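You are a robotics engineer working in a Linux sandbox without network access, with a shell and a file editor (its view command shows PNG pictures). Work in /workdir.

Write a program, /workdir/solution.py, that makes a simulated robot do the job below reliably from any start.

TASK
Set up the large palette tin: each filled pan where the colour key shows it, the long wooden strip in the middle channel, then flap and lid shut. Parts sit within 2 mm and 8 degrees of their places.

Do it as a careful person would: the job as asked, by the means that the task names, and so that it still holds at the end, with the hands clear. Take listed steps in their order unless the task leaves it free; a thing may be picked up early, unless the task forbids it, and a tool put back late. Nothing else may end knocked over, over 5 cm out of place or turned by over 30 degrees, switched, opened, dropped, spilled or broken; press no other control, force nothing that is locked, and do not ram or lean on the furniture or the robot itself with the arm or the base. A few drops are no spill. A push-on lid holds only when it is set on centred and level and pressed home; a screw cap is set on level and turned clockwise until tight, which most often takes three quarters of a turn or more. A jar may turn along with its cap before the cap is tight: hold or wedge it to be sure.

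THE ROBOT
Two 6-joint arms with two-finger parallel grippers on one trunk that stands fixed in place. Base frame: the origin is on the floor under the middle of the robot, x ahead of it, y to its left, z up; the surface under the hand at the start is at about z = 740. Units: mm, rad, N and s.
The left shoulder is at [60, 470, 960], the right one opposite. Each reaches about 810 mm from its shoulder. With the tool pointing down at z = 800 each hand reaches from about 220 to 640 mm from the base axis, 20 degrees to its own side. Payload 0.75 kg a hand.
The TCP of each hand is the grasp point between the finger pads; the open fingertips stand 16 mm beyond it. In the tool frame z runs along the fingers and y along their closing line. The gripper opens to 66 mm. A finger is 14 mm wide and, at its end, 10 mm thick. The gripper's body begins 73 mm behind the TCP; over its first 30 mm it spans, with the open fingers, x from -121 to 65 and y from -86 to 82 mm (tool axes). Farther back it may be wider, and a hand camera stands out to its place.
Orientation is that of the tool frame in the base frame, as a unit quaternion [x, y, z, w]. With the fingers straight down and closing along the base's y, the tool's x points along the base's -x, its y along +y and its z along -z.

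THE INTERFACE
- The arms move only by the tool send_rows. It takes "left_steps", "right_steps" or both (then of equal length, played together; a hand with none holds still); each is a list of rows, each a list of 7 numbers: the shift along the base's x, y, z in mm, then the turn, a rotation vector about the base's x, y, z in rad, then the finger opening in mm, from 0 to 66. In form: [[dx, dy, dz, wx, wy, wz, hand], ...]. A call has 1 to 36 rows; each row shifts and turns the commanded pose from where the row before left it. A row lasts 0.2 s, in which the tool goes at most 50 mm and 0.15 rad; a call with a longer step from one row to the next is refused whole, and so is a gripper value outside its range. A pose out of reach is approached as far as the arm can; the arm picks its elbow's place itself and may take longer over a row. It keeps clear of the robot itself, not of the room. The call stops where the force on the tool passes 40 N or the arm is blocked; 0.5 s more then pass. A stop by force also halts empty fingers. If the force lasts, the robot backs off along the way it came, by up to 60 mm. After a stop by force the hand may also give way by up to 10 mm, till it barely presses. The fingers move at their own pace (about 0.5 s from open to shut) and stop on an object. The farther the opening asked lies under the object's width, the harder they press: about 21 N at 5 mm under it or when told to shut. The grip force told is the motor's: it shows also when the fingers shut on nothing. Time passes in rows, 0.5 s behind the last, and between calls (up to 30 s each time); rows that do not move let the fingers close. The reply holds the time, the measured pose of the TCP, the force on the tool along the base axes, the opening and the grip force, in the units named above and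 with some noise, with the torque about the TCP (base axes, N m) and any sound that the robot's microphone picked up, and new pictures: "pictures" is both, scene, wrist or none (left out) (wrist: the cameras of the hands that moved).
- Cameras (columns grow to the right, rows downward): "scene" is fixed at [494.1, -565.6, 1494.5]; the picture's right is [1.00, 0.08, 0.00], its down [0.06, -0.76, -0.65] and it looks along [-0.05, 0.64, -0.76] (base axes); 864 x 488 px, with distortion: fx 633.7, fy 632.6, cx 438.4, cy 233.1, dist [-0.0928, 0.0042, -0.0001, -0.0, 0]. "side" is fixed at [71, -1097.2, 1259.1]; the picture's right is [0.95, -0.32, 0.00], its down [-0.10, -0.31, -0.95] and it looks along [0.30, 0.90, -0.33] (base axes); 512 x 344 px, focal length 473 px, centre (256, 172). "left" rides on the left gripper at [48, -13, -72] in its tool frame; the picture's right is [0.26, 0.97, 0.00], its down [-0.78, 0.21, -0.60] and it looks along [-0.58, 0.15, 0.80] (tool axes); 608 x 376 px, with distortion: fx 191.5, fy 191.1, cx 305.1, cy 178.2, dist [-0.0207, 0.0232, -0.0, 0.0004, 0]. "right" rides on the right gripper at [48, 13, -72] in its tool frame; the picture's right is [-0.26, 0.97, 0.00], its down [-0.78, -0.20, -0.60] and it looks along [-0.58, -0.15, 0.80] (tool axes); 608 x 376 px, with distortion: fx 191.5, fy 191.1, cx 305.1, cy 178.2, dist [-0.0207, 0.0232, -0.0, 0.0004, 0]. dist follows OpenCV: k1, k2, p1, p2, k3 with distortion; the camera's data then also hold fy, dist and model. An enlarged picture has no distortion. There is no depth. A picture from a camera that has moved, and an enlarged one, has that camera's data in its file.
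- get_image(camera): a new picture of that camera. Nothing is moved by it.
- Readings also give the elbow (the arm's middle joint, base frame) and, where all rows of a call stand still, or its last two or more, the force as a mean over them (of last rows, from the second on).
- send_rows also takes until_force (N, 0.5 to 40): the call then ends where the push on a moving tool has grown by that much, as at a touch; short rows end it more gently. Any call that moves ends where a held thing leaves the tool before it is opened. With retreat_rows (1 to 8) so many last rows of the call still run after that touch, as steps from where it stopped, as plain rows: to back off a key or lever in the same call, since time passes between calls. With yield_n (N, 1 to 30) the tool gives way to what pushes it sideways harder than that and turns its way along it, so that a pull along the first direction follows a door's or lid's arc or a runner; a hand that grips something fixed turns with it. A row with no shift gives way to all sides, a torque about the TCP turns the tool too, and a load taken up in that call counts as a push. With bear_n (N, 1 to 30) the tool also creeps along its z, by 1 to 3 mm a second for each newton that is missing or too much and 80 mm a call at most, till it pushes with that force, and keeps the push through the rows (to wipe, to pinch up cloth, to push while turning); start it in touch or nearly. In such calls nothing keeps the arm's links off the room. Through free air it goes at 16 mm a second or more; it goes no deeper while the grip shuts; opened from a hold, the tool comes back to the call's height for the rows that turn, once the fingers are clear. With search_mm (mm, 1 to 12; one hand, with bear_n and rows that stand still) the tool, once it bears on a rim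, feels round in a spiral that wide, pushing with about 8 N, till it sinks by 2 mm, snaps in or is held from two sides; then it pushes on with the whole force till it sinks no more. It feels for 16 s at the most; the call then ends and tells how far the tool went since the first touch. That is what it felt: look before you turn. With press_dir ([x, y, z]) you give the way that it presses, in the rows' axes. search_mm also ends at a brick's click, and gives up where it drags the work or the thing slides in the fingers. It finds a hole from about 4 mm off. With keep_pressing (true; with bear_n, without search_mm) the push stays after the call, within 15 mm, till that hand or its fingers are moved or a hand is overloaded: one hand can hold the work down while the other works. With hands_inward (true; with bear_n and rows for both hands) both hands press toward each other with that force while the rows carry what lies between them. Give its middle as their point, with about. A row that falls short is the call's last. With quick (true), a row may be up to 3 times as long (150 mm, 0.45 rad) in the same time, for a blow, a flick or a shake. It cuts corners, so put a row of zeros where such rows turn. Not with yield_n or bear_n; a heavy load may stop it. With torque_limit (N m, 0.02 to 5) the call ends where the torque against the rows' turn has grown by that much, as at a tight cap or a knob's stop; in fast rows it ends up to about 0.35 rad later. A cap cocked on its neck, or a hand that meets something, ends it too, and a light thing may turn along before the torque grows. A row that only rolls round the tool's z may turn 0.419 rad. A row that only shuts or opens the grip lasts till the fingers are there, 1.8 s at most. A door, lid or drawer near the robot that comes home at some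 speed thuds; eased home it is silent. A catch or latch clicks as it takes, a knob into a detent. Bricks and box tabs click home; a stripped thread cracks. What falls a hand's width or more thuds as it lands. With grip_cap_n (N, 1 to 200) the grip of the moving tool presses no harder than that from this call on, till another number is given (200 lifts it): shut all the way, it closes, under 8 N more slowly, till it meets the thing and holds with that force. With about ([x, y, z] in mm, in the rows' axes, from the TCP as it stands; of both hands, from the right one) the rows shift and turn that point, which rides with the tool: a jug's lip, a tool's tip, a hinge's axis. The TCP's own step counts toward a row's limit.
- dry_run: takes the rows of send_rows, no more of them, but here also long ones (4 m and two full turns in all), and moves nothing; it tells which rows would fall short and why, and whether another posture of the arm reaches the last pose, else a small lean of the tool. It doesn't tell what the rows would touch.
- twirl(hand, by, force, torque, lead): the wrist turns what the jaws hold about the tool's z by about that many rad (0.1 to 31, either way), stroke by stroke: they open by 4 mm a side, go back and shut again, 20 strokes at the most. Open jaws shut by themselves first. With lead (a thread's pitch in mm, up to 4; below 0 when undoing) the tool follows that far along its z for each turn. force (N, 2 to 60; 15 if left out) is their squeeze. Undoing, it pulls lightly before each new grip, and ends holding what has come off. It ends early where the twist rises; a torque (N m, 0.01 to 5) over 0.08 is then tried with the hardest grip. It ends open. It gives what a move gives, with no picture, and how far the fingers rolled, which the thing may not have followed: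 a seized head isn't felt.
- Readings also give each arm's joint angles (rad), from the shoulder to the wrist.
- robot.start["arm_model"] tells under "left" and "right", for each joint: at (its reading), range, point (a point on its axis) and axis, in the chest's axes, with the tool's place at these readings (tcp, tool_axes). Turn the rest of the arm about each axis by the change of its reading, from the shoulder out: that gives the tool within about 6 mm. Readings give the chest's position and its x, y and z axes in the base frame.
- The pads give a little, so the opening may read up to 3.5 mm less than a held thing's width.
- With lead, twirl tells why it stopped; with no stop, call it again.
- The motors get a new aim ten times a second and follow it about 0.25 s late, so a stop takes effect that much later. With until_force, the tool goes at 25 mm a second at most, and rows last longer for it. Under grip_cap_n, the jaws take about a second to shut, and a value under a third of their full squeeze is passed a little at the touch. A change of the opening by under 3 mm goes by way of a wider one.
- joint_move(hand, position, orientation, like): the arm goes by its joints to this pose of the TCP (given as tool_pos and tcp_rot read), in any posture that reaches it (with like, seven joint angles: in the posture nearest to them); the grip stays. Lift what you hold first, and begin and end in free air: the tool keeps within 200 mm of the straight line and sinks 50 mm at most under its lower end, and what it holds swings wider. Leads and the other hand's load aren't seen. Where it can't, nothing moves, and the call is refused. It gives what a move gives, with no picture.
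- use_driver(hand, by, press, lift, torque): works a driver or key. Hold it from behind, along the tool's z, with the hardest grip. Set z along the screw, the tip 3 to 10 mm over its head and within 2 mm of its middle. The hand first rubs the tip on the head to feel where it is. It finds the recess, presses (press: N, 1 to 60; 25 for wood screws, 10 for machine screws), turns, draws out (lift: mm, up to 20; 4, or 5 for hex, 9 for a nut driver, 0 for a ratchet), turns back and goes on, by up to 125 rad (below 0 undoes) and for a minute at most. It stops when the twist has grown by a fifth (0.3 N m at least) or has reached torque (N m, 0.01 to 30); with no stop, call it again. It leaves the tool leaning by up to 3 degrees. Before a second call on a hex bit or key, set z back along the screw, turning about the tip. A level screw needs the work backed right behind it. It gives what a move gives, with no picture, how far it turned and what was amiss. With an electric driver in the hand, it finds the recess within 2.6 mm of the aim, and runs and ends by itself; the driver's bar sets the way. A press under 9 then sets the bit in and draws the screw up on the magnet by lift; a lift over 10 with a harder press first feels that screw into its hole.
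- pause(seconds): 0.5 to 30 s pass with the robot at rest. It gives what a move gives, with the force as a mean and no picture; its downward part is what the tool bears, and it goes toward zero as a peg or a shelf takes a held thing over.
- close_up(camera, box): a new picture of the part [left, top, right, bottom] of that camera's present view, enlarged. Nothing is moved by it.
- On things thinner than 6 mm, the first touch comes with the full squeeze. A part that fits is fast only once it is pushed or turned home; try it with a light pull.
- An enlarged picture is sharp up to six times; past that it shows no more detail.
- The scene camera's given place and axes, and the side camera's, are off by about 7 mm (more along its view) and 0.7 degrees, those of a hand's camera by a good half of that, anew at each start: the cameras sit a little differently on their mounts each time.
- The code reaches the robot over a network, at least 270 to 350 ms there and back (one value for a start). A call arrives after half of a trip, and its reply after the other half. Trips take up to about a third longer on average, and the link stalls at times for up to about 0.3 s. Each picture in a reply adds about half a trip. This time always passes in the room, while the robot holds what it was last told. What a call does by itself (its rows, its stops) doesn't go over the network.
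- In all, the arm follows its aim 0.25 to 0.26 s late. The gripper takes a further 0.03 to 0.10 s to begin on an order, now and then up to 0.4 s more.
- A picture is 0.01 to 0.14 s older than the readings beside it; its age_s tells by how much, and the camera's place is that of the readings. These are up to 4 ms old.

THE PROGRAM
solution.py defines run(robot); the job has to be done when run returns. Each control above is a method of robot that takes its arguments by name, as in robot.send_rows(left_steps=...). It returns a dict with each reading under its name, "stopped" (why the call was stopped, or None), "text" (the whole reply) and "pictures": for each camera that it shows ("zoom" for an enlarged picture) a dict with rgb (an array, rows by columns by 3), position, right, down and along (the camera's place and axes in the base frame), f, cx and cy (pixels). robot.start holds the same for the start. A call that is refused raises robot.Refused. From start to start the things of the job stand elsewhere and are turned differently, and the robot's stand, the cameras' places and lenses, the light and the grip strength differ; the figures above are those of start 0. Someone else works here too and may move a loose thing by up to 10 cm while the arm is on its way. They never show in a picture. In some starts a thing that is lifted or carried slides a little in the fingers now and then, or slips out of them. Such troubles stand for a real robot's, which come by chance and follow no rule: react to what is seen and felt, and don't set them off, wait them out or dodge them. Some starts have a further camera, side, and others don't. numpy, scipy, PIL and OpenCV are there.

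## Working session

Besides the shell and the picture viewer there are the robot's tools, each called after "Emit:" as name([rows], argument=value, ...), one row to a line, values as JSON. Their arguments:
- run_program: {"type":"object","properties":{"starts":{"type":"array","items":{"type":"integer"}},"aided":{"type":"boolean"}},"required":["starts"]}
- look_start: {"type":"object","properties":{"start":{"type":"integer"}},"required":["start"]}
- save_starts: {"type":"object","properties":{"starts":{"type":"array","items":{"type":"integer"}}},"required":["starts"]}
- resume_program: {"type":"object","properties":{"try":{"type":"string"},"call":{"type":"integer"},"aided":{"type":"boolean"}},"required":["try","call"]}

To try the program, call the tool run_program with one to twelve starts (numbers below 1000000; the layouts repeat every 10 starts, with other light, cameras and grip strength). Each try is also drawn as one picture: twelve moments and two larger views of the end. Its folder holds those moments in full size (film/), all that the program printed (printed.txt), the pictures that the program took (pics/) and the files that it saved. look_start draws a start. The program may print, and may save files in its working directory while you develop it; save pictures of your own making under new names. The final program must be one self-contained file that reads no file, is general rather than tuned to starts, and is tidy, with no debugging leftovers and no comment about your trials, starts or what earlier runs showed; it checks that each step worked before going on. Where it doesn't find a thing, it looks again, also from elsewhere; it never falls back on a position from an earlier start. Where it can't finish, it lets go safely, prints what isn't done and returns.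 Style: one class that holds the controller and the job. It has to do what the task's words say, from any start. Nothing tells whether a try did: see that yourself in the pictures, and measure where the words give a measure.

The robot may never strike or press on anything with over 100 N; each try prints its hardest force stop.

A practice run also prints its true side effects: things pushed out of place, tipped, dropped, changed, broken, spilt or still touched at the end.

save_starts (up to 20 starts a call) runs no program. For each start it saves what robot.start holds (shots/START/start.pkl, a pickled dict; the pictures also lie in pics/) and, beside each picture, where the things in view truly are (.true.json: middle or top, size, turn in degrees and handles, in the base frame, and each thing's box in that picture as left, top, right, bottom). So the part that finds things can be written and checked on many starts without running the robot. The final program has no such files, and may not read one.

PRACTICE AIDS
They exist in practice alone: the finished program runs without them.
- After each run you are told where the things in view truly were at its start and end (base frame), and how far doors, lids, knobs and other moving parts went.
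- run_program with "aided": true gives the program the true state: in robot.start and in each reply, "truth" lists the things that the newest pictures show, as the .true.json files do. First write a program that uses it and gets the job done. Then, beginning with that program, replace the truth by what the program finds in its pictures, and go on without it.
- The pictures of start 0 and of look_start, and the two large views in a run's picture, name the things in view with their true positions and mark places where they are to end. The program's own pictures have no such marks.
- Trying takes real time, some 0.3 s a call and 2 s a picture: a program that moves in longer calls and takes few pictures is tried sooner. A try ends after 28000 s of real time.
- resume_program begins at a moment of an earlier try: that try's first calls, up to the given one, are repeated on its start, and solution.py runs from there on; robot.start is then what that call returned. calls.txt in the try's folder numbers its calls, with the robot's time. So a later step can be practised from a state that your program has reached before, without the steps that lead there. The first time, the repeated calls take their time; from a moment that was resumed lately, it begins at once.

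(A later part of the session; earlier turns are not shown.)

```bash
cd /workdir; cat src/p5_seeing.py
```

```text
    # ---- Looking and calibrating ------------------------------------------------------------------

    def view_of(self, hand, points, margin=1.5):
        """An enlarged picture round these points from a hand's camera, with the fingers masked by a margin."""
        lens, camera = self.lens[hand], self.camera(hand)
        local = apply(inverse(camera), points)
        flat = local[:, :2] / np.maximum(local[:, 2:], 20)
        off_axis = np.minimum(np.sum(flat ** 2, axis=1, keepdims=True), 2.5)
        flat *= 1 + lens["dist"][0] * off_axis + lens["dist"][1] * off_axis ** 2
        pixels, size = lens["f"] * flat + (lens["cx"], lens["cy"]), np.array(lens["rgb"].shape[1::-1])
        low, high = np.clip([pixels.min(axis=0), pixels.max(axis=0)], 0, size * (1, 0.6))
        half = size * np.clip(((high - low) / size).max() / 2, 1 / 12, 0.32)
        middle = np.clip((low + high) / 2, half, size - half)
        box = np.r_[middle - half, middle + half].round().astype(int).tolist()
        view = make_view(self.robot.close_up(camera=hand, box=box)["pictures"]["zoom"], camera)
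        view.hand, view.motors = hand, self.motors(hand)
        for backs in ((0, 50), (50, 80)) if margin else ():
            for finger in finger_points(self.reading[hand + "_finger_gap"], backs):
                cover(view, apply(self.tool(hand), finger), margin)
        return view

    def look_from(self, hand, point, distance, heading, lean=0.0, unlike=()):
        """Take a hand's camera to see a point, as nearly from this distance, heading and lean as it can.

        The line of sight is to differ from those of the views in unlike.
        """
        options = product((1, 1.25, 1.6), (0, 0.3, -0.3, 0.6, -0.6, 1, -1, 1.6, -1.6), np.arange(-3, 7) * 0.14)
        boxes, mount = self.obstacles(), self.mount(hand)
        for far, turn, tip in sorted(options, key=lambda o: 2 * o[0] + abs(o[1]) + 1.5 * abs(o[2] - lean)):
            axes = tool_axes(heading + turn, tip)
            t = pose(axes, point - axes @ apply(mount, far * distance * SIGHT))
            sight = unit(point - (t @ mount)[:3, 3])
            if (all(sight @ unit(point - view.camera[:3, 3]) < 0.88 for view in unlike)
                    and t[2, 3] > HOVER - 5 and self.reachable(hand, t) and self.room_clear(t, OPEN)
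                    and self.things_clear(t, OPEN, boxes, 14, self.held[hand]) and self.travel(hand, t)):
                return True
        return False

    def sighting(self, view, fit, predict, wobble):
        """A fitted pose in the camera's frame, with predict(state) for what the calibration makes of it."""
        return SimpleNamespace(pose=inverse(view.camera) @ fit.pose, predict=predict,
                               used=np.r_[self.part(view.hand), np.arange(24, len(self.state))[-3:]],
                               noise=fit_noise(fit, view, wobble))

    def weigh(self, sighting):
        """How the prediction misses a sighting, in its axes, and how that changes with the calibration."""
        def miss(state):
            t = inverse(sighting.pose) @ sighting.predict(state)
            return np.r_[t[:3, 3], rotvec(t)]

        now, slope = miss(self.state), np.zeros((6, len(self.state)))
        for i in sighting.used:
            slope[:, i] = (miss(self.state + 1e-5 * (np.arange(len(self.state)) == i)) - now) / 1e-5
        return now, slope

    def unsure(self, predict):
        """The doubt (mm and rad, its own axes) in a pose that the calibration predicts."""
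        _, slope = self.weigh(SimpleNamespace(pose=predict(self.state), predict=predict, used=range(len(self.state))))
        return np.sqrt(np.diag(slope @ self.doubt @ slope.T))

    def surprise(self, sighting):
        miss, slope = self.weigh(sighting)
        return miss @ np.linalg.solve(slope @ self.doubt @ slope.T + sighting.noise, miss)

    def learn(self, sighting):
        """Fit the calibration anew to its first and its latest sightings."""
        self.sightings.append(sighting)
        del self.sightings[20:-20]
        prior = np.r_[ARM_DOUBT, ARM_DOUBT, np.tile((1e4, 1e4, 1e2), self.stands)] ** -2
        for _ in range(8):
            information, pull = np.diag(prior), -prior * self.state
            for seen in self.sightings:
                miss, slope = self.weigh(seen)
                weight = np.linalg.inv(seen.noise)
                weight /= 1 + miss @ weight @ miss / 40
                information += slope.T @ weight @ slope
                pull -= slope.T @ weight @ miss
            self.doubt = np.linalg.inv(information)
            self.state = self.state + self.doubt @ pull
            if pull @ self.doubt @ pull < 2:
                break

    def find_fingers(self, hand):
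        """Calibrate where the hand's camera sits, from the fingers' outlines. Returns whether they showed."""
        edges = finger_model(self.reading[hand + "_finger_gap"])
        view = self.view_of(hand, square(self.tool(hand) @ pose(position=(0, 0, 8)), 22, 50), margin=0)
        guess = view.camera @ inverse(self.nominal_mount[hand])
        fit = max((fit_pose([view], lambda eye: edges, guess @ pose(position=shift), ARM_DOUBT[6:],
                            (5, 3, 1.5, 0.7, 0.5), "lit") for shift in product((0, -6, 6), repeat=3)),
                  key=lambda fit: fit.count)
        if fit.share > 0.78:
            self.learn(self.sighting(view, fit, lambda state: inverse(self.mount(hand, state)), 0.3 * WOBBLE))
        return fit.share > 0.78

    # ---- Seeing the tin ---------------------------------------------------------------------------

    def tray_edges(self):
        """The edges inside the tin, with those of the pans seated there."""
        pans = [placed(thing.seat, PART_EDGES[PAN][::3]) for thing in self.seated.values() if thing.half == PAN]
        return np.concatenate([TRAY_EDGES, *pans])

    def tin_edges(self):
        """A function that gives the tin's edges that show from an eye, as its leaves and its filling now are."""
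        edges = [BODY_EDGES] + [LEAF_EDGES[leaf] for leaf in self.angle.items() if leaf in LEAF_EDGES]
        edges = np.concatenate(edges if self.angle["flap"] else edges + [self.tray_edges()])
        boxes = [(t, low + 0.5, high - (0.5, 0.5, 1)) for t, low, high in self.tin_boxes()]
        return lambda eye: showing(edges, eye, boxes)

    def fit_tin(self, view, guess, spread, reach, turn):
        """Fit the tin from a guess, trying places within a reach and a turn of that unless it fits well."""
        edges = self.tin_edges()
        fit = fit_pose([view], edges, guess, spread, (2, 1, 0.6))
        if fit.share > 0.92:
            return fit
        places = edge_places(view, guess, edges(apply(inverse(guess), view.camera[:3, 3])), reach, turn)
        return best_fit([fit] + [fit_pose([view], edges, t, spread, (3, 2, 1, 0.6)) for t in places])

    def search_tin(self, view):
        """Fit the open tin wherever it is in the view, however badly the camera is placed; None if it isn't there."""
        eye, ray, spread = view.camera[:3, 3], view.camera[:3, :3] @ SIGHT, (25, 25, 15, 0.06, 0.06, 0.15)
        top = top_view(view, TABLE + 12, eye + ray * (TABLE - eye[2]) / ray[2], 330, 3.0)
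        outer, fits = np.concatenate([BODY_EDGES, LEAF_EDGES["flap", 0.0], LEAF_EDGES["lid", 0.0]]), []
        for _, t in tin_places(top):
            t = fit_pose([view], lambda eye: showing(outer, eye), shifted(t, -12 * UP), spread, (12, 8, 5, 3)).pose
            fits.append(fit_pose([view], self.tin_edges(), t, spread, (2, 1, 0.6)))
        fit = fits and self.fit_tin(view, best_fit(fits).pose, spread, 25, 0.05)
        return fit if fits and fit.share > 0.75 and fit.count > 200 else None

    def see_tin(self, view, search=False):
        """The tin's pose as this view gives it, or None. The calibration learns from it."""
        def predictor(stand):
            return lambda state: inverse(self.camera(view.hand, view.motors, state)) @ self.tin(state, stand)

        def credible(fit):
            near = np.abs(fit.pose - self.tin())[:2, 3].max() < 9
            return fit.count >= 60 and fit.share >= (0.62 if near else 0.76) + 0.1 * (fit.count < 100)

        fit = None
        if self.stands:
            spread = self.unsure(predictor(-1)) + (4, 4, 0.8, 0.004, 0.004, 0.04)
            scopes = ((28, 0.155), (130, 0.35))[:1 + search]
            fit = next(filter(credible, (self.fit_tin(view, self.tin(), spread, *scope) for scope in scopes)), None)
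        if search and (fit is None or fit.share < 0.8) and not any(self.angle.values()):
            fit = max(filter(None, (fit, self.search_tin(view))), key=lambda fit: fit.score, default=None)
        if fit is None:
            return None
        if not self.stands or self.surprise(self.sighting(view, fit, predictor(-1), WOBBLE)) > 40:
            self.state = np.r_[self.state, fit.pose[:2, 3], yaw_of(fit.pose)]
        sighting = self.sighting(view, fit, predictor(self.stands - 1), WOBBLE)
        self.learn(sighting)
        view.camera = self.camera(view.hand, view.motors)
        return view.camera @ sighting.pose

    def inward(self, hand):
        """The heading from a hand's own side of the table to the other."""
        return -np.sign(self.shoulder[hand][1]) * np.pi / 2

    def find_tin(self, hand):
        """Look over the table from one place after another till the tin is found."""
        middle = self.tin()[:3, 3] if self.stands else np.array([420.0, 0.0, TABLE])
        side = np.sign(self.shoulder[hand][1])
        for turn, (x, y) in product((1, 0.4), ((0, 0), (0, 100), (0, -100), (0, 200), (-60, 50), (60, -50))):
            point = middle + (x, side * y, 0)
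            if self.look_from(hand, point, 350, turn * self.inward(hand)):
                view = self.view_of(hand, square(pose(position=point), 240, 150), margin=4)
                if self.see_tin(view, search=True) is not None:
                    return
        raise RuntimeError("the tin was not found")

    def calibrate(self, hand):
        """Find the arm's and its camera's true geometry by looking at the tin from all round."""
        self.find_tin(hand)
        placed_fingers, inward = self.find_fingers(hand), self.inward(hand)
        for distance, turn, lean in ((290, 0, 0.1), (250, -1, -0.3), (210, 0.5, 0.6), (190, 1, 0), (160, 1, 0.45)):
            tin = self.tin()
            if self.look_from(hand, tin[:3, 3], distance, turn * inward, lean):
                if self.see_tin(self.view_of(hand, square(tin, 110, 100), margin=3), search=True) is None:
                    self.find_tin(hand)
                placed_fingers = placed_fingers or self.find_fingers(hand)
        if not placed_fingers:
            raise RuntimeError(f"the {hand} hand's fingers could not be made out in its camera")

    def read_key(self):
        """Read the colours from the key inside the lid."""
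        for turn in (0, 0.4, -0.4, 1.0):
            card = self.tin() @ pose(position=SWATCHES.mean(axis=0))
            hand = self.nearest(card[:3, 3])
            if self.look_from(hand, card[:3, 3], 270, wrap(yaw_of(card), np.pi) + turn, 0.1):
                view = self.view_of(hand, square(card, 75, 95))
                tin = self.see_tin(view)
                if tin is None:
                    self.find_tin(hand)
                    continue
                for place, swatch in enumerate(SWATCHES):
                    colour, white = (colour_at(view, tin @ pose(position=swatch - (x, 0, 0)), 7, 5) for x in (0, 20))
                    if colour is not None and white is not None:
                        self.key[place] = tint(colour, white)
            if len(self.key) == len(SLOTS):
                return
        raise RuntimeError("the colour key could not be read")

    # ---- Seeing the parts -------------------------------------------------------------------------

    def parts_in(self, view, half, centre, half_size):
        """The parts of a size that lie on the table round a point, as this view shows them."""
        top, found = top_view(view, TABLE + PART_HEIGHT, centre, half_size, 0.7 if half == PAN else 1.5), []
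        for rating, t in pan_places(top) if half == PAN else strip_places(top):
            if rating > 0.28 and not self.in_tin(t, 4):
                fit = fit_part([view], half, shifted(t, (0, 0, -PART_HEIGHT)), (3, 3, 1.5, 0.006, 0.006, 0.12),
                               (3, 3, 2), moved(self.tin(), self.tin_boxes()))
                colour = pan_tint(view, fit.pose) if half == PAN else 0
                if fit.share > 0.42 and colour is not None:
                    found.append(SimpleNamespace(pose=flat_pose(*fit.pose[:2, 3], TABLE, yaw_of(fit.pose)), half=half,
                                                 tint=colour, rating=rating, place="strip"))
        return found

    def note(self, found):
        """Add what was found with bare table round it to the loose parts, each part as it showed best."""
        def on_bare(thing):
            ring = outline(thing.half[0] + 12, thing.half[1] + 12, 10, 0, 5)[:, 0]
            return np.mean(self.room_round(apply(thing.pose, ring)) > 1)

        for new in sorted(found, key=lambda thing: -thing.rating * on_bare(thing)):
            if new.half == STRIP:
                again = self.known("strip")
            else:
                again = any(old.half == PAN and np.hypot(*(old.pose - new.pose)[:2, 3]) < 16 for old in self.loose)
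            if not again and on_bare(new) > 0.12 and new.pose[0, 3] < self.card_foot:
                self.loose.append(new)

    def known(self, place):
        return place in self.seated or any(thing.place == place for thing in self.loose)

    def scan(self, hand, point, heading, distance=330):
        """Look at a stretch of the table and note its colours. Returns the parts that show on it."""
        if not self.look_from(hand, point, distance, heading):
            return []
        reach = distance / 330
        view = self.view_of(hand, square(flat_pose(*point, heading), 75 * reach, 130 * reach))
        self.see_tin(view)
        pans = self.parts_in(view, PAN, point, 175 * reach)
        for box in moved(self.tin(), [TIN_BODY, *map(self.leaf_box, LEAVES)]):
            cover(view, corners(box), 0)
        seen = cv2.erode(in_sight(view, GROUND).astype(np.uint8), np.ones((3, 3))) > 0
        self.ground[seen] = sample(cv2.GaussianBlur(view.rgb, (0, 0), 2), project(view, GROUND))[seen]
        return pans + self.parts_in(view, STRIP, point, 240 * reach)

    def survey(self, lanes=(115,)):
        """Look over the table afresh, along lanes at these distances on either side of the tin."""
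        hands = sorted(HANDS, key=self.parked)
        self.find_tin(hands[0])
        self.loose, self.ground[:] = [thing for thing in self.loose if not on_table(thing.pose)], np.nan
        tin, found = self.tin(), []
        for hand, lane, x in product(hands, lanes, (275, 385, 495, 605)):
            side = np.sign(self.shoulder[hand][1])
            found += self.scan(hand, np.array([x, tin[1, 3] + side * lane, TABLE]), -0.26 * side)
        for point in apply(tin, [(-100, -40, 0), (-100, 40, 0)]) if self.angle["flap"] else ():
            found += self.scan(self.nearest(point), point, yaw_of(tin), 240)
        self.map_table()
        self.note(found)
        self.assign()

    def map_table(self):
        """Mark where the table is bare, and find the foot of the standing key behind it."""
        shade = np.log(self.ground + 10)
        hue = shade - shade.mean(axis=2, keepdims=True)
        x, y, _ = np.moveaxis(apply(inverse(self.tin()), GROUND), 2, 0)
        beside = (np.abs(x) < 130) & (np.abs(np.abs(y) - 130) < 35)
        self.bare = np.linalg.norm(hue - np.nanmedian(hue[beside], axis=0), axis=2) < 0.1
        share = self.bare[np.abs(GROUND[:, 0, 1] - self.tin()[1, 3]) < 170].mean(axis=0)
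        self.card_foot = max(GROUND[0, share > 0.25, 0].max(initial=0), NEAREST_CARD - 30)

    def assign(self):
        """Give each loose pan the open place whose colour on the key suits it, if one does."""
        pans = [thing for thing in self.loose if thing.half == PAN]
        places = [place for place in self.key if place not in self.seated]
        cost = np.array([np.linalg.norm(pan.tint - self.key[place]) for pan in pans for place in places])
        cost = np.minimum(cost, SAME_TINT).reshape(len(pans), len(places))
        for pan in pans:
            pan.place = None
        for row, column in zip(*linear_sum_assignment(cost)):
            if cost[row, column] < SAME_TINT:
                pans[row].place = places[column]

    def two_views(self, hand, point, half_size):
        """Views of a point from above and from aslant. In the tin, only those that it shows in, and placed by it."""
        views, bearing, inside = [], self.bearing(hand, point), self.in_tin(pose(position=point))
        across = bearing + wrap(yaw_of(self.tin()) - bearing, np.pi)
        for heading, lean in ((bearing, 0.0), (across, 0.6), (bearing + 0.6, 0.3), (bearing - 0.6, 0.3)):
            if len(views) < 2 and self.look_from(hand, point, 115 + 0.9 * half_size, heading, lean, views):
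                view = self.view_of(hand, square(pose(position=point), half_size, half_size))
                view.tin = self.see_tin(view)
                if view.tin is not None or not inside:
                    views.append(view)
        for view in views if inside else ():
            view.camera = self.tin() @ inverse(view.tin) @ view.camera
        return views

    def fit_seated(self, views, thing):
        """Fit a part as lying flat in its place."""
        return fit_part(views, thing.half, self.seat(thing.place), (1, 1, 0.05, 0.001, 0.001, 0.03), (2, 1, 0.5),
                        self.obstacles(without=thing) if thing.half == STRIP else ())

    def guesses(self, view, thing, point):
        """Poses from which to fit a part that lies round a point, maybe raised and tilted by what is under it."""
        eye, top = view.camera[:3, 3], top_view(view, point[2], point, 60 + thing.half[1], 1.0)
        if thing.half == PAN:
            taken = [self.seat(place) for place in self.seated] + [other.pose for other in self.loose]
            rims = [place for place in pan_places(top) if all(np.hypot(*(place[1] - t)[:2, 3]) > 6 for t in taken)]
            places, tilts = paint_places(top, thing.tint) + rims[:3], (0.25, 0.2)
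        else:
            places, tilts = strip_places(top), (0.05, 0.2)
        for (_, t), z, tilt in product(places, (11, 16, 21, 27), ((0, 0), (1, 0), (-1, 0), (0, 1), (0, -1))):
            t = shifted(t, (eye - t[:3, 3]) * (TABLE + z - t[2, 3]) / (eye[2] - t[2, 3]))
            yield t @ pose(rot(np.r_[np.multiply(tilt, tilts), 0])) @ pose(position=(0, 0, -PART_HEIGHT))

    def locate(self, hand, thing, point):
        """Find a part near a point, however it lies, and note it as seated or loose. Returns whether it showed."""
        def like_it(fit):
            return (resembles(views[0], fit, thing) and colour_at(views[0], shifted(fit.pose, 10 * UP), 7, 7) is not None
                    and separation([part_box(shifted(fit.pose, 3 * UP), thing.half)], boxes) > -4)

        point = np.array([*point[:2], TABLE + 14])
        views, boxes = self.two_views(hand, point, 45 + 0.6 * thing.half[1]), self.obstacles(without=thing)
        if not views:
            return False
        fits = [self.fit_seated(views, thing)]
        fits[0].score *= 1.15
        if fits[0].share < 0.85 or not like_it(fits[0]):
            fits += [fit_part(views, thing.half, guess, (3, 3, 3, 0.2, 0.2, 0.15), (3, 2, 1, 0.5), boxes)
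                     for guess in self.guesses(views[0], thing, point)]
        fit = next(filter(like_it, sorted(fits, key=lambda fit: -fit.score)), None)
        if fit is None:
            return False
        thing.pose = fit.pose
        if not self.in_tin(fit.pose) and fit.pose[2, 3] < TABLE + 4 and fit.pose[2, 2] > 0.98:
            thing.pose = flat_pose(*fit.pose[:2, 3], TABLE, yaw_of(fit.pose))
        if self.sits(thing):
            thing.seat = inverse(self.tin()) @ thing.pose
            self.seated[thing.place] = thing
        else:
            self.loose.append(thing)
        return True

    def off_seat(self, thing):
        """A part's pose relative to its seat."""
        return max(both_ways(inverse(self.seat(thing.place)) @ thing.pose), key=lambda t: t[0, 0])

    def sits(self, thing):
        t = self.off_seat(thing)
        return np.abs(t[:2, 3]).max() < 2 and apply(t, RIMS[thing.half])[:, 2].max() < PART_HEIGHT + 2.2
```

```bash
cd /workdir; cat src/p6_plan.py src/p7_handling.py
```

```text
    # ---- Planning ---------------------------------------------------------------------------------

    def seat(self, place):
        """The pose of a part in its place."""
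        return self.tin() @ SEATS[place]

    def strain(self, hand, t, gap, boxes, margin):
        """How awkward it is for a hand to come down to a pose from above; infinite if it can't."""
        q = self.motors_for(hand, t)
        if not (in_range(q) and self.reachable(hand, shifted(t, (0, 0, CROSSING - t[2, 3])))
                and self.room_clear(t, gap, LOW_BODY)
                and all(self.things_clear(shifted(t, (0, 0, z)), gap, boxes, margin) for z in (0, 14, 30))):
            return np.inf
        return awkwardness(q) + 3 * (not self.room_clear(t, gap))

    def release_height(self, load, at, boxes):
        """How near to its seat a part can be brought before the fingers would meet the tin or what is in it."""
        t = at @ inverse(load.hold)
        return next((z for z in np.arange(0.6, 14, 0.6)
                     if self.things_clear(shifted(t, (0, 0, z)), load.width + 5, boxes, 0.8)), 14.0)

    def picks(self, thing, at, final, boxes):
        """The ways in which either hand can lift a part from a pose, the plainest first."""
        above = (at, np.array([-thing.half[0], -thing.half[1], 8]), np.array([*thing.half, 45]))
        if separation([above], boxes) < -1.5:
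            return
        for way, hand, source in product(grips(thing.half, final), HANDS, both_ways(at)):
            name = (thing.place, hand, way.width, way.lean)
            for gap, margin, extra in ((way.width + 12, 2, 0), (way.width + 6, 0.8, 1.5)):
                cost = self.strain(hand, source @ inverse(way.hold), gap, boxes, margin)
                if cost < np.inf:
                    yield SimpleNamespace(hand=hand, way=way, source=source, gap=gap, name=name,
                                          cost=way.cost + cost + extra + self.attempts[name])
                    break

    def best_move(self, picks, target, boxes, seating):
        """The plainest of these picks that can put the part down at the target, or None."""
        best, (opening, margin) = None, (5, 0.5) if seating else (12, 4)
        for pick in picks:
            if best is not None and pick.way.cost + 0.1 * seating > best.cost:
                break
            for end in both_ways(target):
                t = end @ inverse(pick.way.hold)
                if not self.reachable(pick.hand, t):
                    continue
                drop = self.release_height(pick.way, end, boxes) if seating else 0
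                cost = pick.cost + drop / 6 + self.strain(pick.hand, shifted(t, (0, 0, drop)),
                                                          pick.way.width + opening, boxes, margin)
                tin_in_view = abs(apply(inverse(self.tin()) @ t, (35, 0, 0))[1]) < 83
                cost += 1.2 * (seating and not tin_in_view)
                if cost < (np.inf if best is None else best.cost):
                    best = SimpleNamespace(**{**vars(pick), "cost": cost}, target=end, seating=seating,
                                           action=self.transfer)
        return best

    def seating_move(self, thing, at=None):
        """How a part can go straight into its place, from where it lies or from a pose, with the flap open."""
        angle, self.angle["flap"] = self.angle["flap"], 0.0
        boxes = self.obstacles(without=thing)
        self.angle["flap"] = angle
        picks = self.picks(thing, thing.pose if at is None else at, True, boxes)
        return self.best_move(picks, self.seat(thing.place), boxes, True)

    def room_round(self, points):
        """How far the bare table reaches round these points."""
        room = GROUND_CELL * cv2.distanceTransform(self.bare.astype(np.uint8), cv2.DIST_L2, 3)
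        return sample(room, (np.atleast_2d(points)[None, :, :2] - GROUND[0, 0, :2]) / GROUND_CELL)[0]

    def free_spots(self, thing):
        """Poses on the bare table, clear of the open tin and the other parts, that a part may be left at."""
        tin, points = self.tin(), GROUND[::4, ::4].reshape(-1, 3)
        boxes = [part_box(other.pose, other.half) for other in self.loose if other is not thing]
        boxes.append((tin, np.array([-150, -90, 0]), np.array([160, 90, PART_HEIGHT])))
        room = self.room_round(points)
        reach = np.max([np.linalg.norm(points - shoulder, axis=1) for shoulder in self.shoulder.values()], axis=0)
        detour = np.linalg.norm(points - tin[:3, 3], axis=1) + np.linalg.norm(points - thing.pose[:3, 3], axis=1)
        for index in np.argsort(reach + 0.3 * detour - 2 * np.minimum(room, 36)):
            for yaw in np.radians((0, 90, 45, 135, 22, 68, 112, 158)) if room[index] > 20 else ():
                t = flat_pose(*points[index], yaw_of(tin) + yaw)
                if (separation([part_box(t, thing.half)], boxes) > 14
                        and self.room_round(apply(t, RIMS[thing.half])).min() > 11):
                    yield t

    def relay_move(self, thing):
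        """How a part can be moved to a spot from where it can go into its place, or else nearer to one."""
        boxes = self.obstacles(without=thing)
        picks, moves = list(islice(self.picks(thing, thing.pose, False, boxes), 30)), []
        for index, spot in enumerate(islice(self.free_spots(thing), 500) if picks else ()):
            move = self.best_move(picks, spot, boxes, False)
            if move is not None:
                onward = self.seating_move(thing, spot)
                move.cost += 20 + index / 100 if onward is None else onward.cost
                moves.append(move)
                if sum(move.cost < 20 for move in moves) >= 8 or len(moves) > 40:
                    break
        return min(moves, key=lambda move: move.cost, default=None)

    def touch(self, point, shift, turn, boxes):
        """The plainest way to set shut fingertips on a point and to shift and turn it, or None."""
        best, motion = None, pose(rz(turn), point + shift) @ pose(position=-point)
        for lean, heading, hand in product((0, 0.12, -0.12, 0.25, -0.25, 0.4, 0.55, 0.7, 0.8), range(16), HANDS):
            if best is not None and 4 * lean ** 2 > best.cost:
                break
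            axes, name = tool_axes(yaw_of(self.tin()) + heading * np.pi / 8, lean), (hand, heading, lean)
            first = pose(axes, point - axes @ (FINGERTIP + (np.sign(lean) * PAD_HALF_WIDTH, 0, 0)))
            cost = 4 * lean ** 2 + 0.2 * self.attempts[name] + self.strain(hand, first, 0, boxes, 0.5)
            if cost < (np.inf if best is None else best.cost) and self.strain(hand, motion @ first, 0, boxes, -4) < 9:
                best = SimpleNamespace(hand=hand, first=first, last=motion @ first, cost=cost, name=name,
                                       action=self.drag)
        return best

    def dragging(self, thing, shift, turn=0.0):
        """How a part can be drawn along under the fingertips."""
        point = apply(thing.pose, (0, 0, PART_HEIGHT))
        point[2] = (point[2] + corners(part_box(thing.pose, thing.half))[:, 2].max()) / 2
        return self.touch(point, shift, turn, self.obstacles(without=thing))

    def homing_move(self, thing, within=8):
        """How a part that lies in the tin this near to its place can be drawn off the ribs into it."""
        off = self.off_seat(thing)
        if not self.in_tin(thing.pose) or np.hypot(*off[:2, 3]) > within:
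            return None
        way = self.tin()[:3, :3] @ np.r_[off[:2, 2] * thing.half - off[:2, 3], 0]
        return self.dragging(thing, unit(way) * min(np.linalg.norm(way) + 4, 24), -1.3 * yaw_of(off))

    def freeing_move(self, thing):
        """How a part that no hand can pick up can be drawn to where one can."""
        if not on_table(thing.pose):
            return self.homing_move(thing, np.inf)
        boxes, options = self.obstacles(without=thing), []
        if next(self.picks(thing, thing.pose, False, boxes), None) is not None:
            return None
        least = min(3, separation([part_box(thing.pose, thing.half)], boxes))
        for length, angle in product((30, 45, 65, 90), np.arange(16) * np.pi / 8):
            way = rz(angle)[:, 0]
            swept = [part_box(shifted(thing.pose, u * length * way), thing.half) for u in np.linspace(0.2, 1, 5)]
            if separation(swept, boxes) >= least and self.room_round(swept[-1][0][:3, 3] + 10 * way)[0] > 8:
                costs = [pick.cost for pick in islice(self.picks(thing, swept[-1][0], False, boxes), 4)]
                options += [(min(costs) + length / 30, length * way)] if costs else []
        moves = (self.dragging(thing, shift) for _, shift in sorted(options, key=lambda option: option[0]))
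        return next(filter(None, moves), None)

    # ---- Picking up and putting down --------------------------------------------------------------

    def lower(self, hand, end, height, tolerance):
        """Lower the fingertips to a pose from a hover this high over it. Returns whether the way was free."""
        return (self.settle(hand, shifted(end, (0, 0, height)), FINGERTIP, (tolerance, 2.0))
                and self.sink(hand, FINGERTIP, self.too_high(hand, end)))

    def too_high(self, hand, end):
        return (apply(self.tool(hand), FINGERTIP) - apply(end, FINGERTIP))[2]

    def rise(self, hand, gap=None):
        """Go straight up, slowly at first; once the fingers are clear they may open to a gap."""
        t = self.tool(hand)
        heights = np.r_[3, 7, 12, np.linspace(18, over(t)[2, 3] - t[2, 3], 3)]
        gaps = [self.gap[hand]] * 4 + [gap or self.gap[hand]] * 2
        return self.follow(hand, [self.motors_for(hand, shifted(t, (0, 0, z))) for z in heights], 2, gaps)

    def refit(self, hand, thing, at):
        """The pose of a part that should lie near a pose, from a close picture; None if it isn't there."""
        view = self.view_of(hand, square(shifted(at, (0, 0, 6)), thing.half[0] + 14, thing.half[1] + 14))
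        tilt, boxes = 0.004 if on_table(at) else 0.02, self.obstacles(without=thing)
        fit = best_fit(fit_part([view], thing.half, at @ pose(position=(x, y, 0)), (6, 6, 0.1, tilt, tilt, 0.15),
                                (4, 2.5, 1.2), boxes) for x, y in product((0, -4, 4), repeat=2))
        fit = fit_part([view], thing.half, fit.pose, (2, 2, 0.3, tilt, tilt, 0.05), (1.2, 0.6, 0.6), boxes)
        return fit.pose if fit.count >= 30 and resembles(view, fit, thing) else None

    def holding(self, hand):
        return abs(self.reading[hand + "_finger_gap"] - (self.held[hand].width - 1.5)) < 3.5

    def pick(self, thing, move):
        """Lift a part. Returns whether the hand holds it."""
        hand, hold = move.hand, move.way.hold
        self.gap[hand] = move.gap
        source = self.refit(hand, thing, move.source) if self.travel(hand, over(move.source @ inverse(hold))) else None
        if source is None:
            return False
        thing.pose, t = source, source @ inverse(hold)
        if self.strain(hand, t, move.gap, self.obstacles(without=thing), -1.5) == np.inf:
            return False
        free = self.lower(hand, t, 13, (move.gap - move.way.width) / 7)
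        if free and 1 < self.too_high(hand, t) < 3:
            free = self.sink(hand, FINGERTIP, self.too_high(hand, t))
        if not free or self.too_high(hand, t) > 1.8:
            self.rise(hand)
            return False
        thing.hold, thing.width = inverse(self.tool(hand)) @ source, move.way.width
        thing.hold[1, 3] = hold[1, 3]
        self.set_gap(hand, move.way.width - 7)
        self.held[hand] = thing
        self.forget(thing)
        return self.rise(hand) and self.holding(hand)

    def forget(self, thing):
        self.loose = [other for other in self.loose if other is not thing]
        self.seated.pop(thing.place, None)

    def check_hold(self, hand):
        """Measure how the hand holds its part, which may have slid or tipped between the pads."""
        thing, tool = self.held[hand], self.tool(hand)
        top = tool @ thing.hold @ pose(position=(0, 0, PART_HEIGHT))
        view = self.view_of(hand, square(top, thing.half[0] + 8, thing.half[1] + 8), margin=0)
        pivot, along = pose(position=FINGERTIP), np.abs(thing.hold[0, :3]).round()
        spread = np.r_[(1, 1, 2) + 2 * along, 0.08 + 0.12 * along[1], 0.08 + 0.12 * along[0], 0.04]
        tip = 0.2 if thing.half == PAN else 0.06
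        fit = best_fit(fit_part([view], thing.half, tool @ pivot @ pose(ry(pitch), (x, 0, 0)) @ inverse(pivot)
                                @ thing.hold, spread, (2.5, 1.5, 0.8, 0.6))
                       for pitch, x in product((0, tip, -tip), (0, 3, -3)))
        if fit.share > 0.5:
            thing.hold = inverse(tool) @ fit.pose

    def tin_near(self, hand, place):
        """The tin's pose, from a close picture round a place in it; None if it doesn't show there."""
        thing = self.held[hand]
        view = self.view_of(hand, square(shifted(self.seat(place), (0, 0, 12)), 65, 55 + 0.6 * thing.half[1]))
        cover(view, corners(part_box(self.tool(hand) @ thing.hold, thing.half)), 1.5)
        return self.see_tin(view)

    def let_go(self, hand, opening):
        """Open the fingers by so much more than the part's width, and go up."""
        thing, self.held[hand] = self.held[hand], None
        thing.pose = self.tool(hand) @ thing.hold
        self.set_gap(hand, thing.width + opening)
        self.rise(hand, 50)

    def put_down(self, hand, spot):
        """Leave the held part on the table, if it can be brought there."""
        thing = self.held[hand]
        if self.travel(hand, over(spot @ inverse(thing.hold))) and self.holding(hand):
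            self.check_hold(hand)
            if self.lower(hand, shifted(spot, (0, 0, 1)) @ inverse(thing.hold), 8, 3) and self.holding(hand):
                self.let_go(hand, 10)

    def put_aside(self, hand):
        """Leave the held part wherever there is room, or note where it has left the hand."""
        thing, boxes = self.held[hand], self.obstacles()
        spots = (end for spot in self.free_spots(thing) for end in both_ways(spot)
                 if self.strain(hand, end @ inverse(thing.hold), thing.width + 10, boxes, 3) < 4)
        for spot in chain(islice(spots, 0, 60, 15), [thing.pose]) if self.holding(hand) else ():
            self.put_down(hand, spot)
            if self.held[hand] is None or not self.holding(hand):
                break
        if self.held[hand] is not None:
            self.let_go(hand, 10)

    def put_in(self, hand, local):
        """Let the held part down at a pose in the tin's frame, once pictures show that it hovers right over it."""
        def aim(height):
            return shifted(tin @ local, (0, 0, height)) @ inverse(thing.hold)

        def miss():
            return np.abs(apply(self.tool(hand) @ thing.hold, ends) - apply(tin @ local, ends))[:, :2].max()

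        def drop():
            return self.release_height(thing, local, self.tin_boxes() + [TIN_RIBS]) + SPARE

        thing, tin, blind = self.held[hand], self.tin(), False
        ends, tolerance = [(0, s * thing.half[1], 0) for s in (-1, 1)], 1.2 if thing.half == PAN else 0.7
        for attempt in range(9):
            close, hover = attempt > 0 and miss() < 7, max(14, drop() + 3)
            there = (self.settle(hand, aim(hover), apply(thing.hold, ends), (0.7 * tolerance, 2.0)) if close
                     else self.travel(hand, aim(hover + 10)))
            if not (there and self.holding(hand)):
                return
            seen = self.tin_near(hand, thing.place)
            if seen is None and not blind:
                close, point = False, self.seat(thing.place)[:3, 3]
                blind = self.look_from(hand, point, 150, yaw_of(self.tool(hand) @ pose(ry(np.pi))), 0.3)
                seen = self.tin_near(hand, thing.place)
                if seen is None:
                    self.find_tin(hand)
                    seen, blind = self.tin(), False
            tin = tin if seen is None else seen
            self.check_hold(hand)
            if close and miss() < tolerance * (0.9 + attempt / 10):
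                height = drop()
                if self.sink(hand, thing.hold[:3, 3], max(0, self.too_high(hand, aim(height)))) and self.holding(hand):
                    self.let_go(hand, 5 if height > 5 else 8)
                return

    def transfer(self, thing, move):
        """Pick a part up and put it where the move says, or else aside."""
        local = inverse(self.tin()) @ move.target
        if self.pick(thing, move):
            if move.seating:
                self.put_in(move.hand, local)
            else:
                self.put_down(move.hand, move.target)
        if self.held[move.hand] is not None:
            self.put_aside(move.hand)

    def press(self, touch, depth=PRESS):
        """Press shut fingertips down and draw them along, as a touch says."""
        hand, first, last = touch.hand, shifted(touch.first, -depth * UP), shifted(touch.last, -depth * UP)
        self.gap[hand] = 0
        if self.travel(hand, over(touch.first)):
            if self.lower(hand, first, depth + 6, 2):
                step = max(1.5, np.linalg.norm((last - first)[:3, 3]) / 12)
                self.follow(hand, [self.motors_for(hand, t) for t in self.line(hand, first, last, step)], 2)
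            self.rise(hand, 50)

    def drag(self, thing, move):
        """Draw a part along under the fingertips."""
        self.press(move)
        thing.pose = move.last @ inverse(move.first) @ thing.pose
```

```bash
cd /workdir; cat src/p8_leaves.py src/p9_job.py
```

```text
    # ---- The flap and the lid ---------------------------------------------------------------------

    def leaf_plan(self, name, hand, steps):
        """A hand's way through these steps (leaf's angle, pose in the tin's frame, gap), with its cost.

        None if the arm can't follow them, or if the hand would touch anything but the leaf.
        """
        tin, other = self.tin(), "lid" if name == "flap" else "flap"
        fixed = moved(tin, (TIN_BODY, self.leaf_box(other))) + [part_box(t.pose, t.half) for t in self.loose]
        path = np.array([self.motors_for(hand, tin @ local) for _, local, _ in steps])
        if len(path) < 2 or not in_range(path) or np.abs(np.diff(path, axis=0)).max() > 0.7:
            return None
        for angle, local, gap in steps:
            if not (self.room_clear(tin @ local, gap, LOW_BODY + 4) and self.things_clear(tin @ local, gap, fixed, 0.5)
                    and body_clear(local, [self.leaf_box(name, angle)])):
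                return None
        return SimpleNamespace(hand=hand, steps=steps, cost=max(awkwardness(q) for q in path))

    def best_leaf_plan(self, name, ways, steps_of):
        """The plainest plan among these ways to handle a leaf."""
        best = None
        for way in ways:
            way.name = (name, self.angle[name] == 0, way.side, way.radius)
            way.cost += self.attempts[way.name]
        for way in sorted(ways, key=lambda way: way.cost):
            if best is not None and way.cost >= best.cost:
                break
            steps = steps_of(way)
            for plan in filter(None, (self.leaf_plan(name, hand, steps) for hand in HANDS)):
                if best is None or plan.cost + way.cost < best.cost:
                    best, plan.cost, plan.way = plan, plan.cost + way.cost, way
        if best is None:
            raise RuntimeError(f"neither hand can swing the {name}")
        return best

    def straddling(self, name, end):
        """The plan to swing a leaf to an angle, its side edge lying on the lower of the open fingers.

        From lying open, the leaf has room under it for a fingertip alone. So the hand leans far, and crowds
        the edge as it goes, lest that creep off.
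        """
        raising = self.angle[name] == 0

        def steps_of(way):
            steps, depth = [], 26.0
            for angle in np.linspace(self.angle[name], end, round(abs(end - self.angle[name]) / 0.1) + 2):
                resting = 1 if raising else min(1, abs(angle - np.pi / 2) / 0.45)
                while depth > 5:
                    t, gap = straddle(name, way, angle, depth, 56 * raising, resting)
                    fingers = finger_boxes(t, gap)
                    if (gap <= OPEN and min(corners(box)[:, 2].min() for box in fingers[:2]) > 1
                            and separation(fingers, [TIN_BODY]) > 1.5):
                        steps.append((angle, shifted(t, (0, -way.side * 8 * angle * raising, 0)), gap))
                        break
                    depth -= 0.6 if depth < 14 else 2
            return steps

        leans = (0.76, 0.68, 0.6) if raising else (0.58, 0.5, 0.7)
        ways = [SimpleNamespace(side=side, radius=radius, flip=flip, roll=roll,
                                axis=unit((np.tan(skew), -side * np.sin(lean), -np.cos(lean))),
                                cost=abs(radius - 70) / 40 + 2 * (1 - roll) + 2 * abs(skew) + 8 * abs(lean - leans[0]))
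                for side, radius, flip, roll, skew, lean in product(
                    (1, -1), (70, 82, 56, 42), (1, -1), (1, 0.7), (0, 0.2, -0.2, 0.4, -0.4), leans)]
        return self.best_leaf_plan(name, ways, steps_of)

    def pinching(self):
        """The plan to raise the lid by its side wall, for it lies too low to get a finger under it."""
        def steps_of(way):
            return [(u * UPRIGHT, pinch(way, u * UPRIGHT, way.first + u * (way.last - way.first)), 16)
                    for u in np.linspace(0, 1, 18)]

        ways = [SimpleNamespace(side=side, radius=radius, heading=heading, first=first, last=last, lean=lean,
                                cost=abs(radius - 80) / 15 + 2 * abs(first - 0.1) + 2 * abs(last - 1.15) + 5 * lean)
                for side, radius, heading, first, last, lean in product(
                    (1, -1), (80, 62, 45), (0, np.pi), (0.1, 0.3, 0.5), (1.15, 0.95, 0.8), (0, 0.15, 0.3))]
        return self.best_leaf_plan("lid", ways, steps_of)

    def approach(self, plan, offset):
        """Take a hand to where its plan starts, but for an offset, and check the tin's place from there.

        Returns whether it got there and the tin still stands where the plan has it.
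        """
        tin, (_, first, _) = self.tin(), plan.steps[0]
        self.attempts[plan.way.name] += 1
        if not self.travel(plan.hand, shifted(tin @ first, offset)):
            return False
        view = self.view_of(plan.hand, square(self.tool(plan.hand) @ pose(position=FINGERTIP), 90, 110))
        self.see_tin(view)
        return np.linalg.norm((self.tin() @ first - tin @ first)[:3, 3]) < 8

    def play(self, plan, gaps):
        """Take the hand through a plan's steps, with or without their gaps."""
        path = [self.motors_for(plan.hand, self.tin() @ local) for _, local, _ in plan.steps]
        return self.follow(plan.hand, path, 3, [gap for _, _, gap in plan.steps] if gaps else ())

    def withdraw(self, hand):
        """Draw the fingers back off a standing leaf."""
        self.go(hand, self.tool(hand) @ pose(position=(0, 0, -45)), step=6)

    def raise_leaf(self, name):
        """Stand a leaf up: the flap on a finger, the lid in a pinch so light that it can turn. Returns the hand."""
        plan = self.pinching() if name == "lid" else self.straddling(name, UPRIGHT)
        hand, (_, first, gap) = plan.hand, plan.steps[0]
        aside = self.tin()[:3, 1] * 9 * plan.way.side * (name == "flap")
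        self.gap[hand] = gap
        if not self.approach(plan, aside + 36 * UP):
            return hand
        entry = shifted(self.tin() @ first, aside)
        if self.lower(hand, entry, 12, 1.5) and self.too_high(hand, entry) < 3:
            if name == "flap":
                self.go(hand, self.tin() @ first, step=3)
            else:
                self.set_gap(hand, 0, grip_cap_n=2)
            self.play(plan, gaps=False)
            self.set_gap(hand, OPEN if name == "flap" else 22, grip_cap_n=200)
            self.angle[name] = UPRIGHT
            self.withdraw(hand)
        else:
            self.rise(hand)
        return hand

    def lower_leaf(self, name, end):
        """Ease a standing leaf to an angle between the open fingers. Returns the hand."""
        plan = self.straddling(name, end)
        hand, first, last = plan.hand, plan.steps[0][1], plan.steps[-1][1]
        self.gap[hand] = 56
        if self.approach(plan, -58 * (self.tin() @ first)[:3, 2]) and self.go(hand, self.tin() @ first, step=8):
            self.play(plan, gaps=True)
            self.angle[name] = end
            if end == UPRIGHT:
                self.set_gap(hand, 40)
                self.withdraw(hand)
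            else:
                self.go(hand, self.tin() @ shifted(last, (0, 14 * plan.way.side, -6 * (end > 0))), step=1.5)
                self.rise(hand)
        return hand

    def leaf_angle(self, view, tin, name):
        """A leaf's angle, as a view along its hinge shows it."""
        edges = LEAF_EDGES[name, 0.0]
        if share_met(view, tin, edges[np.abs(edges[:, 0, 0]) > 60]) > 0.4:
            return 0.0
        if name == "flap" and share_met(view, tin, LEAF_EDGES[name, SHUT]) > share_met(view, tin, self.tray_edges()):
            return SHUT
        return standing_angle(view, tin, name)

    def see_leaf(self, hand, name):
        """Note where the tin is and at what angle a leaf is. A lid that hides the flap from all sides is shut."""
        self.angle[name], tin = UPRIGHT, self.tin()
        middle = tin @ pose(position=(0.3 * LEAVES[name].hinge[0], 0, 30))
        bearing = self.bearing(hand, middle[:3, 3])
        along = bearing + wrap(yaw_of(tin) + np.pi / 2 - bearing, np.pi)
        for distance, turn in ((310, 0), (380, 0.3), (380, -0.3)):
            if self.look_from(hand, middle[:3, 3] + 20 * rz(along)[:, 0], distance, along + turn, 0.35):
                view = self.view_of(hand, square(middle, 0.45 * distance, 0.35 * distance), margin=3)
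                seen = self.see_tin(view, search=True)
                if seen is not None:
                    self.angle[name] = self.leaf_angle(view, seen, name)
                    return
        if name == "flap":
            raise RuntimeError("the flap could not be made out")
        self.angle[name] = SHUT

    def set_leaf(self, name, goal):
        """Bring a leaf to lie open, to stand or to lie shut."""
        for _ in range(8):
            if abs(self.angle[name] - goal) < 0.4:
                return
            if self.angle[name] == SHUT:
                break
            hand = self.raise_leaf(name) if self.angle[name] == 0 else self.lower_leaf(name, goal)
            self.see_leaf(hand, name)
        raise RuntimeError(f"the {name} could not be swung")

    def press_lid(self):
        """Press the shut lid home near its free edge, and harder as long as its catch hasn't been heard."""
        point = apply(self.tin() @ swing("lid", SHUT), (LEAVES["lid"].high[0] - 28, 0, LEAVES["lid"].low[2]))
        touch = self.touch(point, np.zeros(3), 0.0, [])
        for depth in (PRESS, 2 * PRESS, 3 * PRESS) if touch else ():
            self.press(touch, depth)
            if self.clicked:
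                return
        raise RuntimeError("the lid's catch was not heard to take")

    # ---- The job ----------------------------------------------------------------------------------

    def due(self):
        """The known parts whose turn it is: the pans, and the strip once they are all in."""
        pans_in = all(place in self.seated for place in self.key)
        return [thing for thing in self.loose if thing.place is not None and self.attempts[thing.place] < 14
                and (thing.half == PAN or pans_in)]

    def under_flap(self, thing):
        _, low, high = self.leaf_box("flap", 0)
        return on_table(thing.pose) and separation([part_box(thing.pose, thing.half)],
                                                   [(self.tin(), low * (1, 1, 0), high)]) < 6

    def next_move(self):
        """The next part to handle and its move, or None. What lies astray in the tin comes first."""
        due = self.due()
        astray = [thing for thing in due if not on_table(thing.pose)]
        in_the_open = [thing for thing in due if not self.under_flap(thing)]
        for things, plan in ((astray, self.homing_move), (astray, self.seating_move), (astray, self.relay_move),
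                             (astray, self.freeing_move), (due, self.seating_move), (due, self.relay_move),
                             (in_the_open, self.freeing_move)):
            moves = []
            for thing in things:
                move = plan(thing)
                if move is not None:
                    moves.append((thing, move))
                    if move.cost < 2.5:
                        break
            if moves:
                return min(moves, key=lambda pair: pair[1].cost)
        return None

    def carry_out(self, thing, move):
        """Make a move, and see where the part has come to lie."""
        self.attempts.update((thing.place, move.name))
        move.action(thing, move)
        self.follow_up(move.hand, thing)

    def follow_up(self, hand, thing):
        """Find a part where it should be, or else wherever it is."""
        self.forget(thing)
        local, inside = apply(inverse(self.tin()), thing.pose[:3, 3]), self.in_tin(thing.pose)
        found = self.locate(hand, thing, thing.pose[:3, 3])
        if inside and not found:
            self.find_tin(hand)
            found = self.locate(hand, thing, apply(self.tin(), local))
        if not found:
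            self.survey()
            self.search_on_tin(thing)

    def search_on_tin(self, thing):
        """Look for a missing part in the tin and on its leaves."""
        for x, y in product((0, -97, 105), (-40, 40)):
            point = apply(self.tin(), (x, y, 0))
            if self.known(thing.place) or self.locate(self.nearest(point), thing, point):
                return

    def search_everywhere(self):
        """Look farther out on the table, and on the tin, for the parts that are missing."""
        self.survey(lanes=(260, 90))
        for place in SEATS:
            half = STRIP if place == "strip" else PAN
            self.search_on_tin(SimpleNamespace(place=place, half=half, tint=self.key.get(place, 0)))

    def clear_under_flap(self):
        """Stand the flap up, move what lies under it out into the open, and lay it back."""
        if all(map(self.known, SEATS)) and not any(map(self.under_flap, self.loose)):
            return
        self.set_leaf("flap", UPRIGHT)
        self.survey()
        for _ in range(12):
            covered = [thing for thing in self.loose if thing.place is not None and self.under_flap(thing)]
            moves = ((thing, plan(thing)) for plan in (self.relay_move, self.freeing_move) for thing in covered)
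            choice = next((pair for pair in moves if pair[1] is not None), None)
            if choice is None:
                break
            self.carry_out(*choice)
        self.set_leaf("flap", 0.0)

    def all_sit(self):
        """Whether every part is in its place, by a fresh look at them all."""
        if len(self.seated) == len(SEATS):
            hand = self.nearest(self.tin()[:3, 3])
            views = self.two_views(hand, apply(self.tin(), (0, 0, 14)), 85)
            for thing in list(self.seated.values()):
                thing.pose = self.seat(thing.place)
                if not views or self.fit_seated(views, thing).share < 0.75:
                    self.follow_up(hand, thing)
        return len(self.seated) == len(SEATS)

    def fill(self):
        """Put the pans and then the strip into the tin."""
        remedies = [self.clear_under_flap, self.search_everywhere] * 3
        while not self.all_sit():
            choice = self.next_move()
            if choice is not None:
                self.carry_out(*choice)
            elif remedies:
                remedies.pop(0)()
            else:
                raise RuntimeError("some parts could not be found or seated")

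    def prepare(self):
        """Calibrate both arms, read the key and find the parts."""
        for hand in HANDS:
            self.anchor(hand, PARKED[hand])
        for hand in HANDS:
            self.calibrate(hand)
        self.read_key()
        self.survey()

    def shut(self):
        """Shut the flap and then the lid."""
        self.set_leaf("flap", SHUT)
        self.clicked = False
        self.set_leaf("lid", SHUT)
        self.press_lid()

    def undone(self):
        """What is still to do, in words."""
        left = [f"pan {place + 1} of the key is not in its place" for place in range(len(SLOTS))
                if place not in self.seated]
        left += [] if "strip" in self.seated else ["the strip is not in its channel"]
        return left + [f"the {name} is not shut" for name in LEAVES if self.angle[name] != SHUT]

    def leave(self):
        """Set down what is held, and take both hands clear."""
        for hand in sorted(HANDS, key=self.parked):
            if self.held[hand] is not None:
                self.put_aside(hand)
            self.set_gap(hand, OPEN, grip_cap_n=200)
            self.park(hand)

    def work(self):
        """Do the job, or as much of it as can be done, and tell what is left."""
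        for steps in ((self.prepare, self.fill, self.shut), (self.leave,)):
            try:
                for step in steps:
                    step()
            except (RuntimeError, self.robot.Refused) as trouble:
                print("Stopped:", trouble)
        print("Not done: " + "; ".join(self.undone()) if self.undone() else "The tin is filled and shut.")


def run(robot):
    PaletteJob(robot).work()
```

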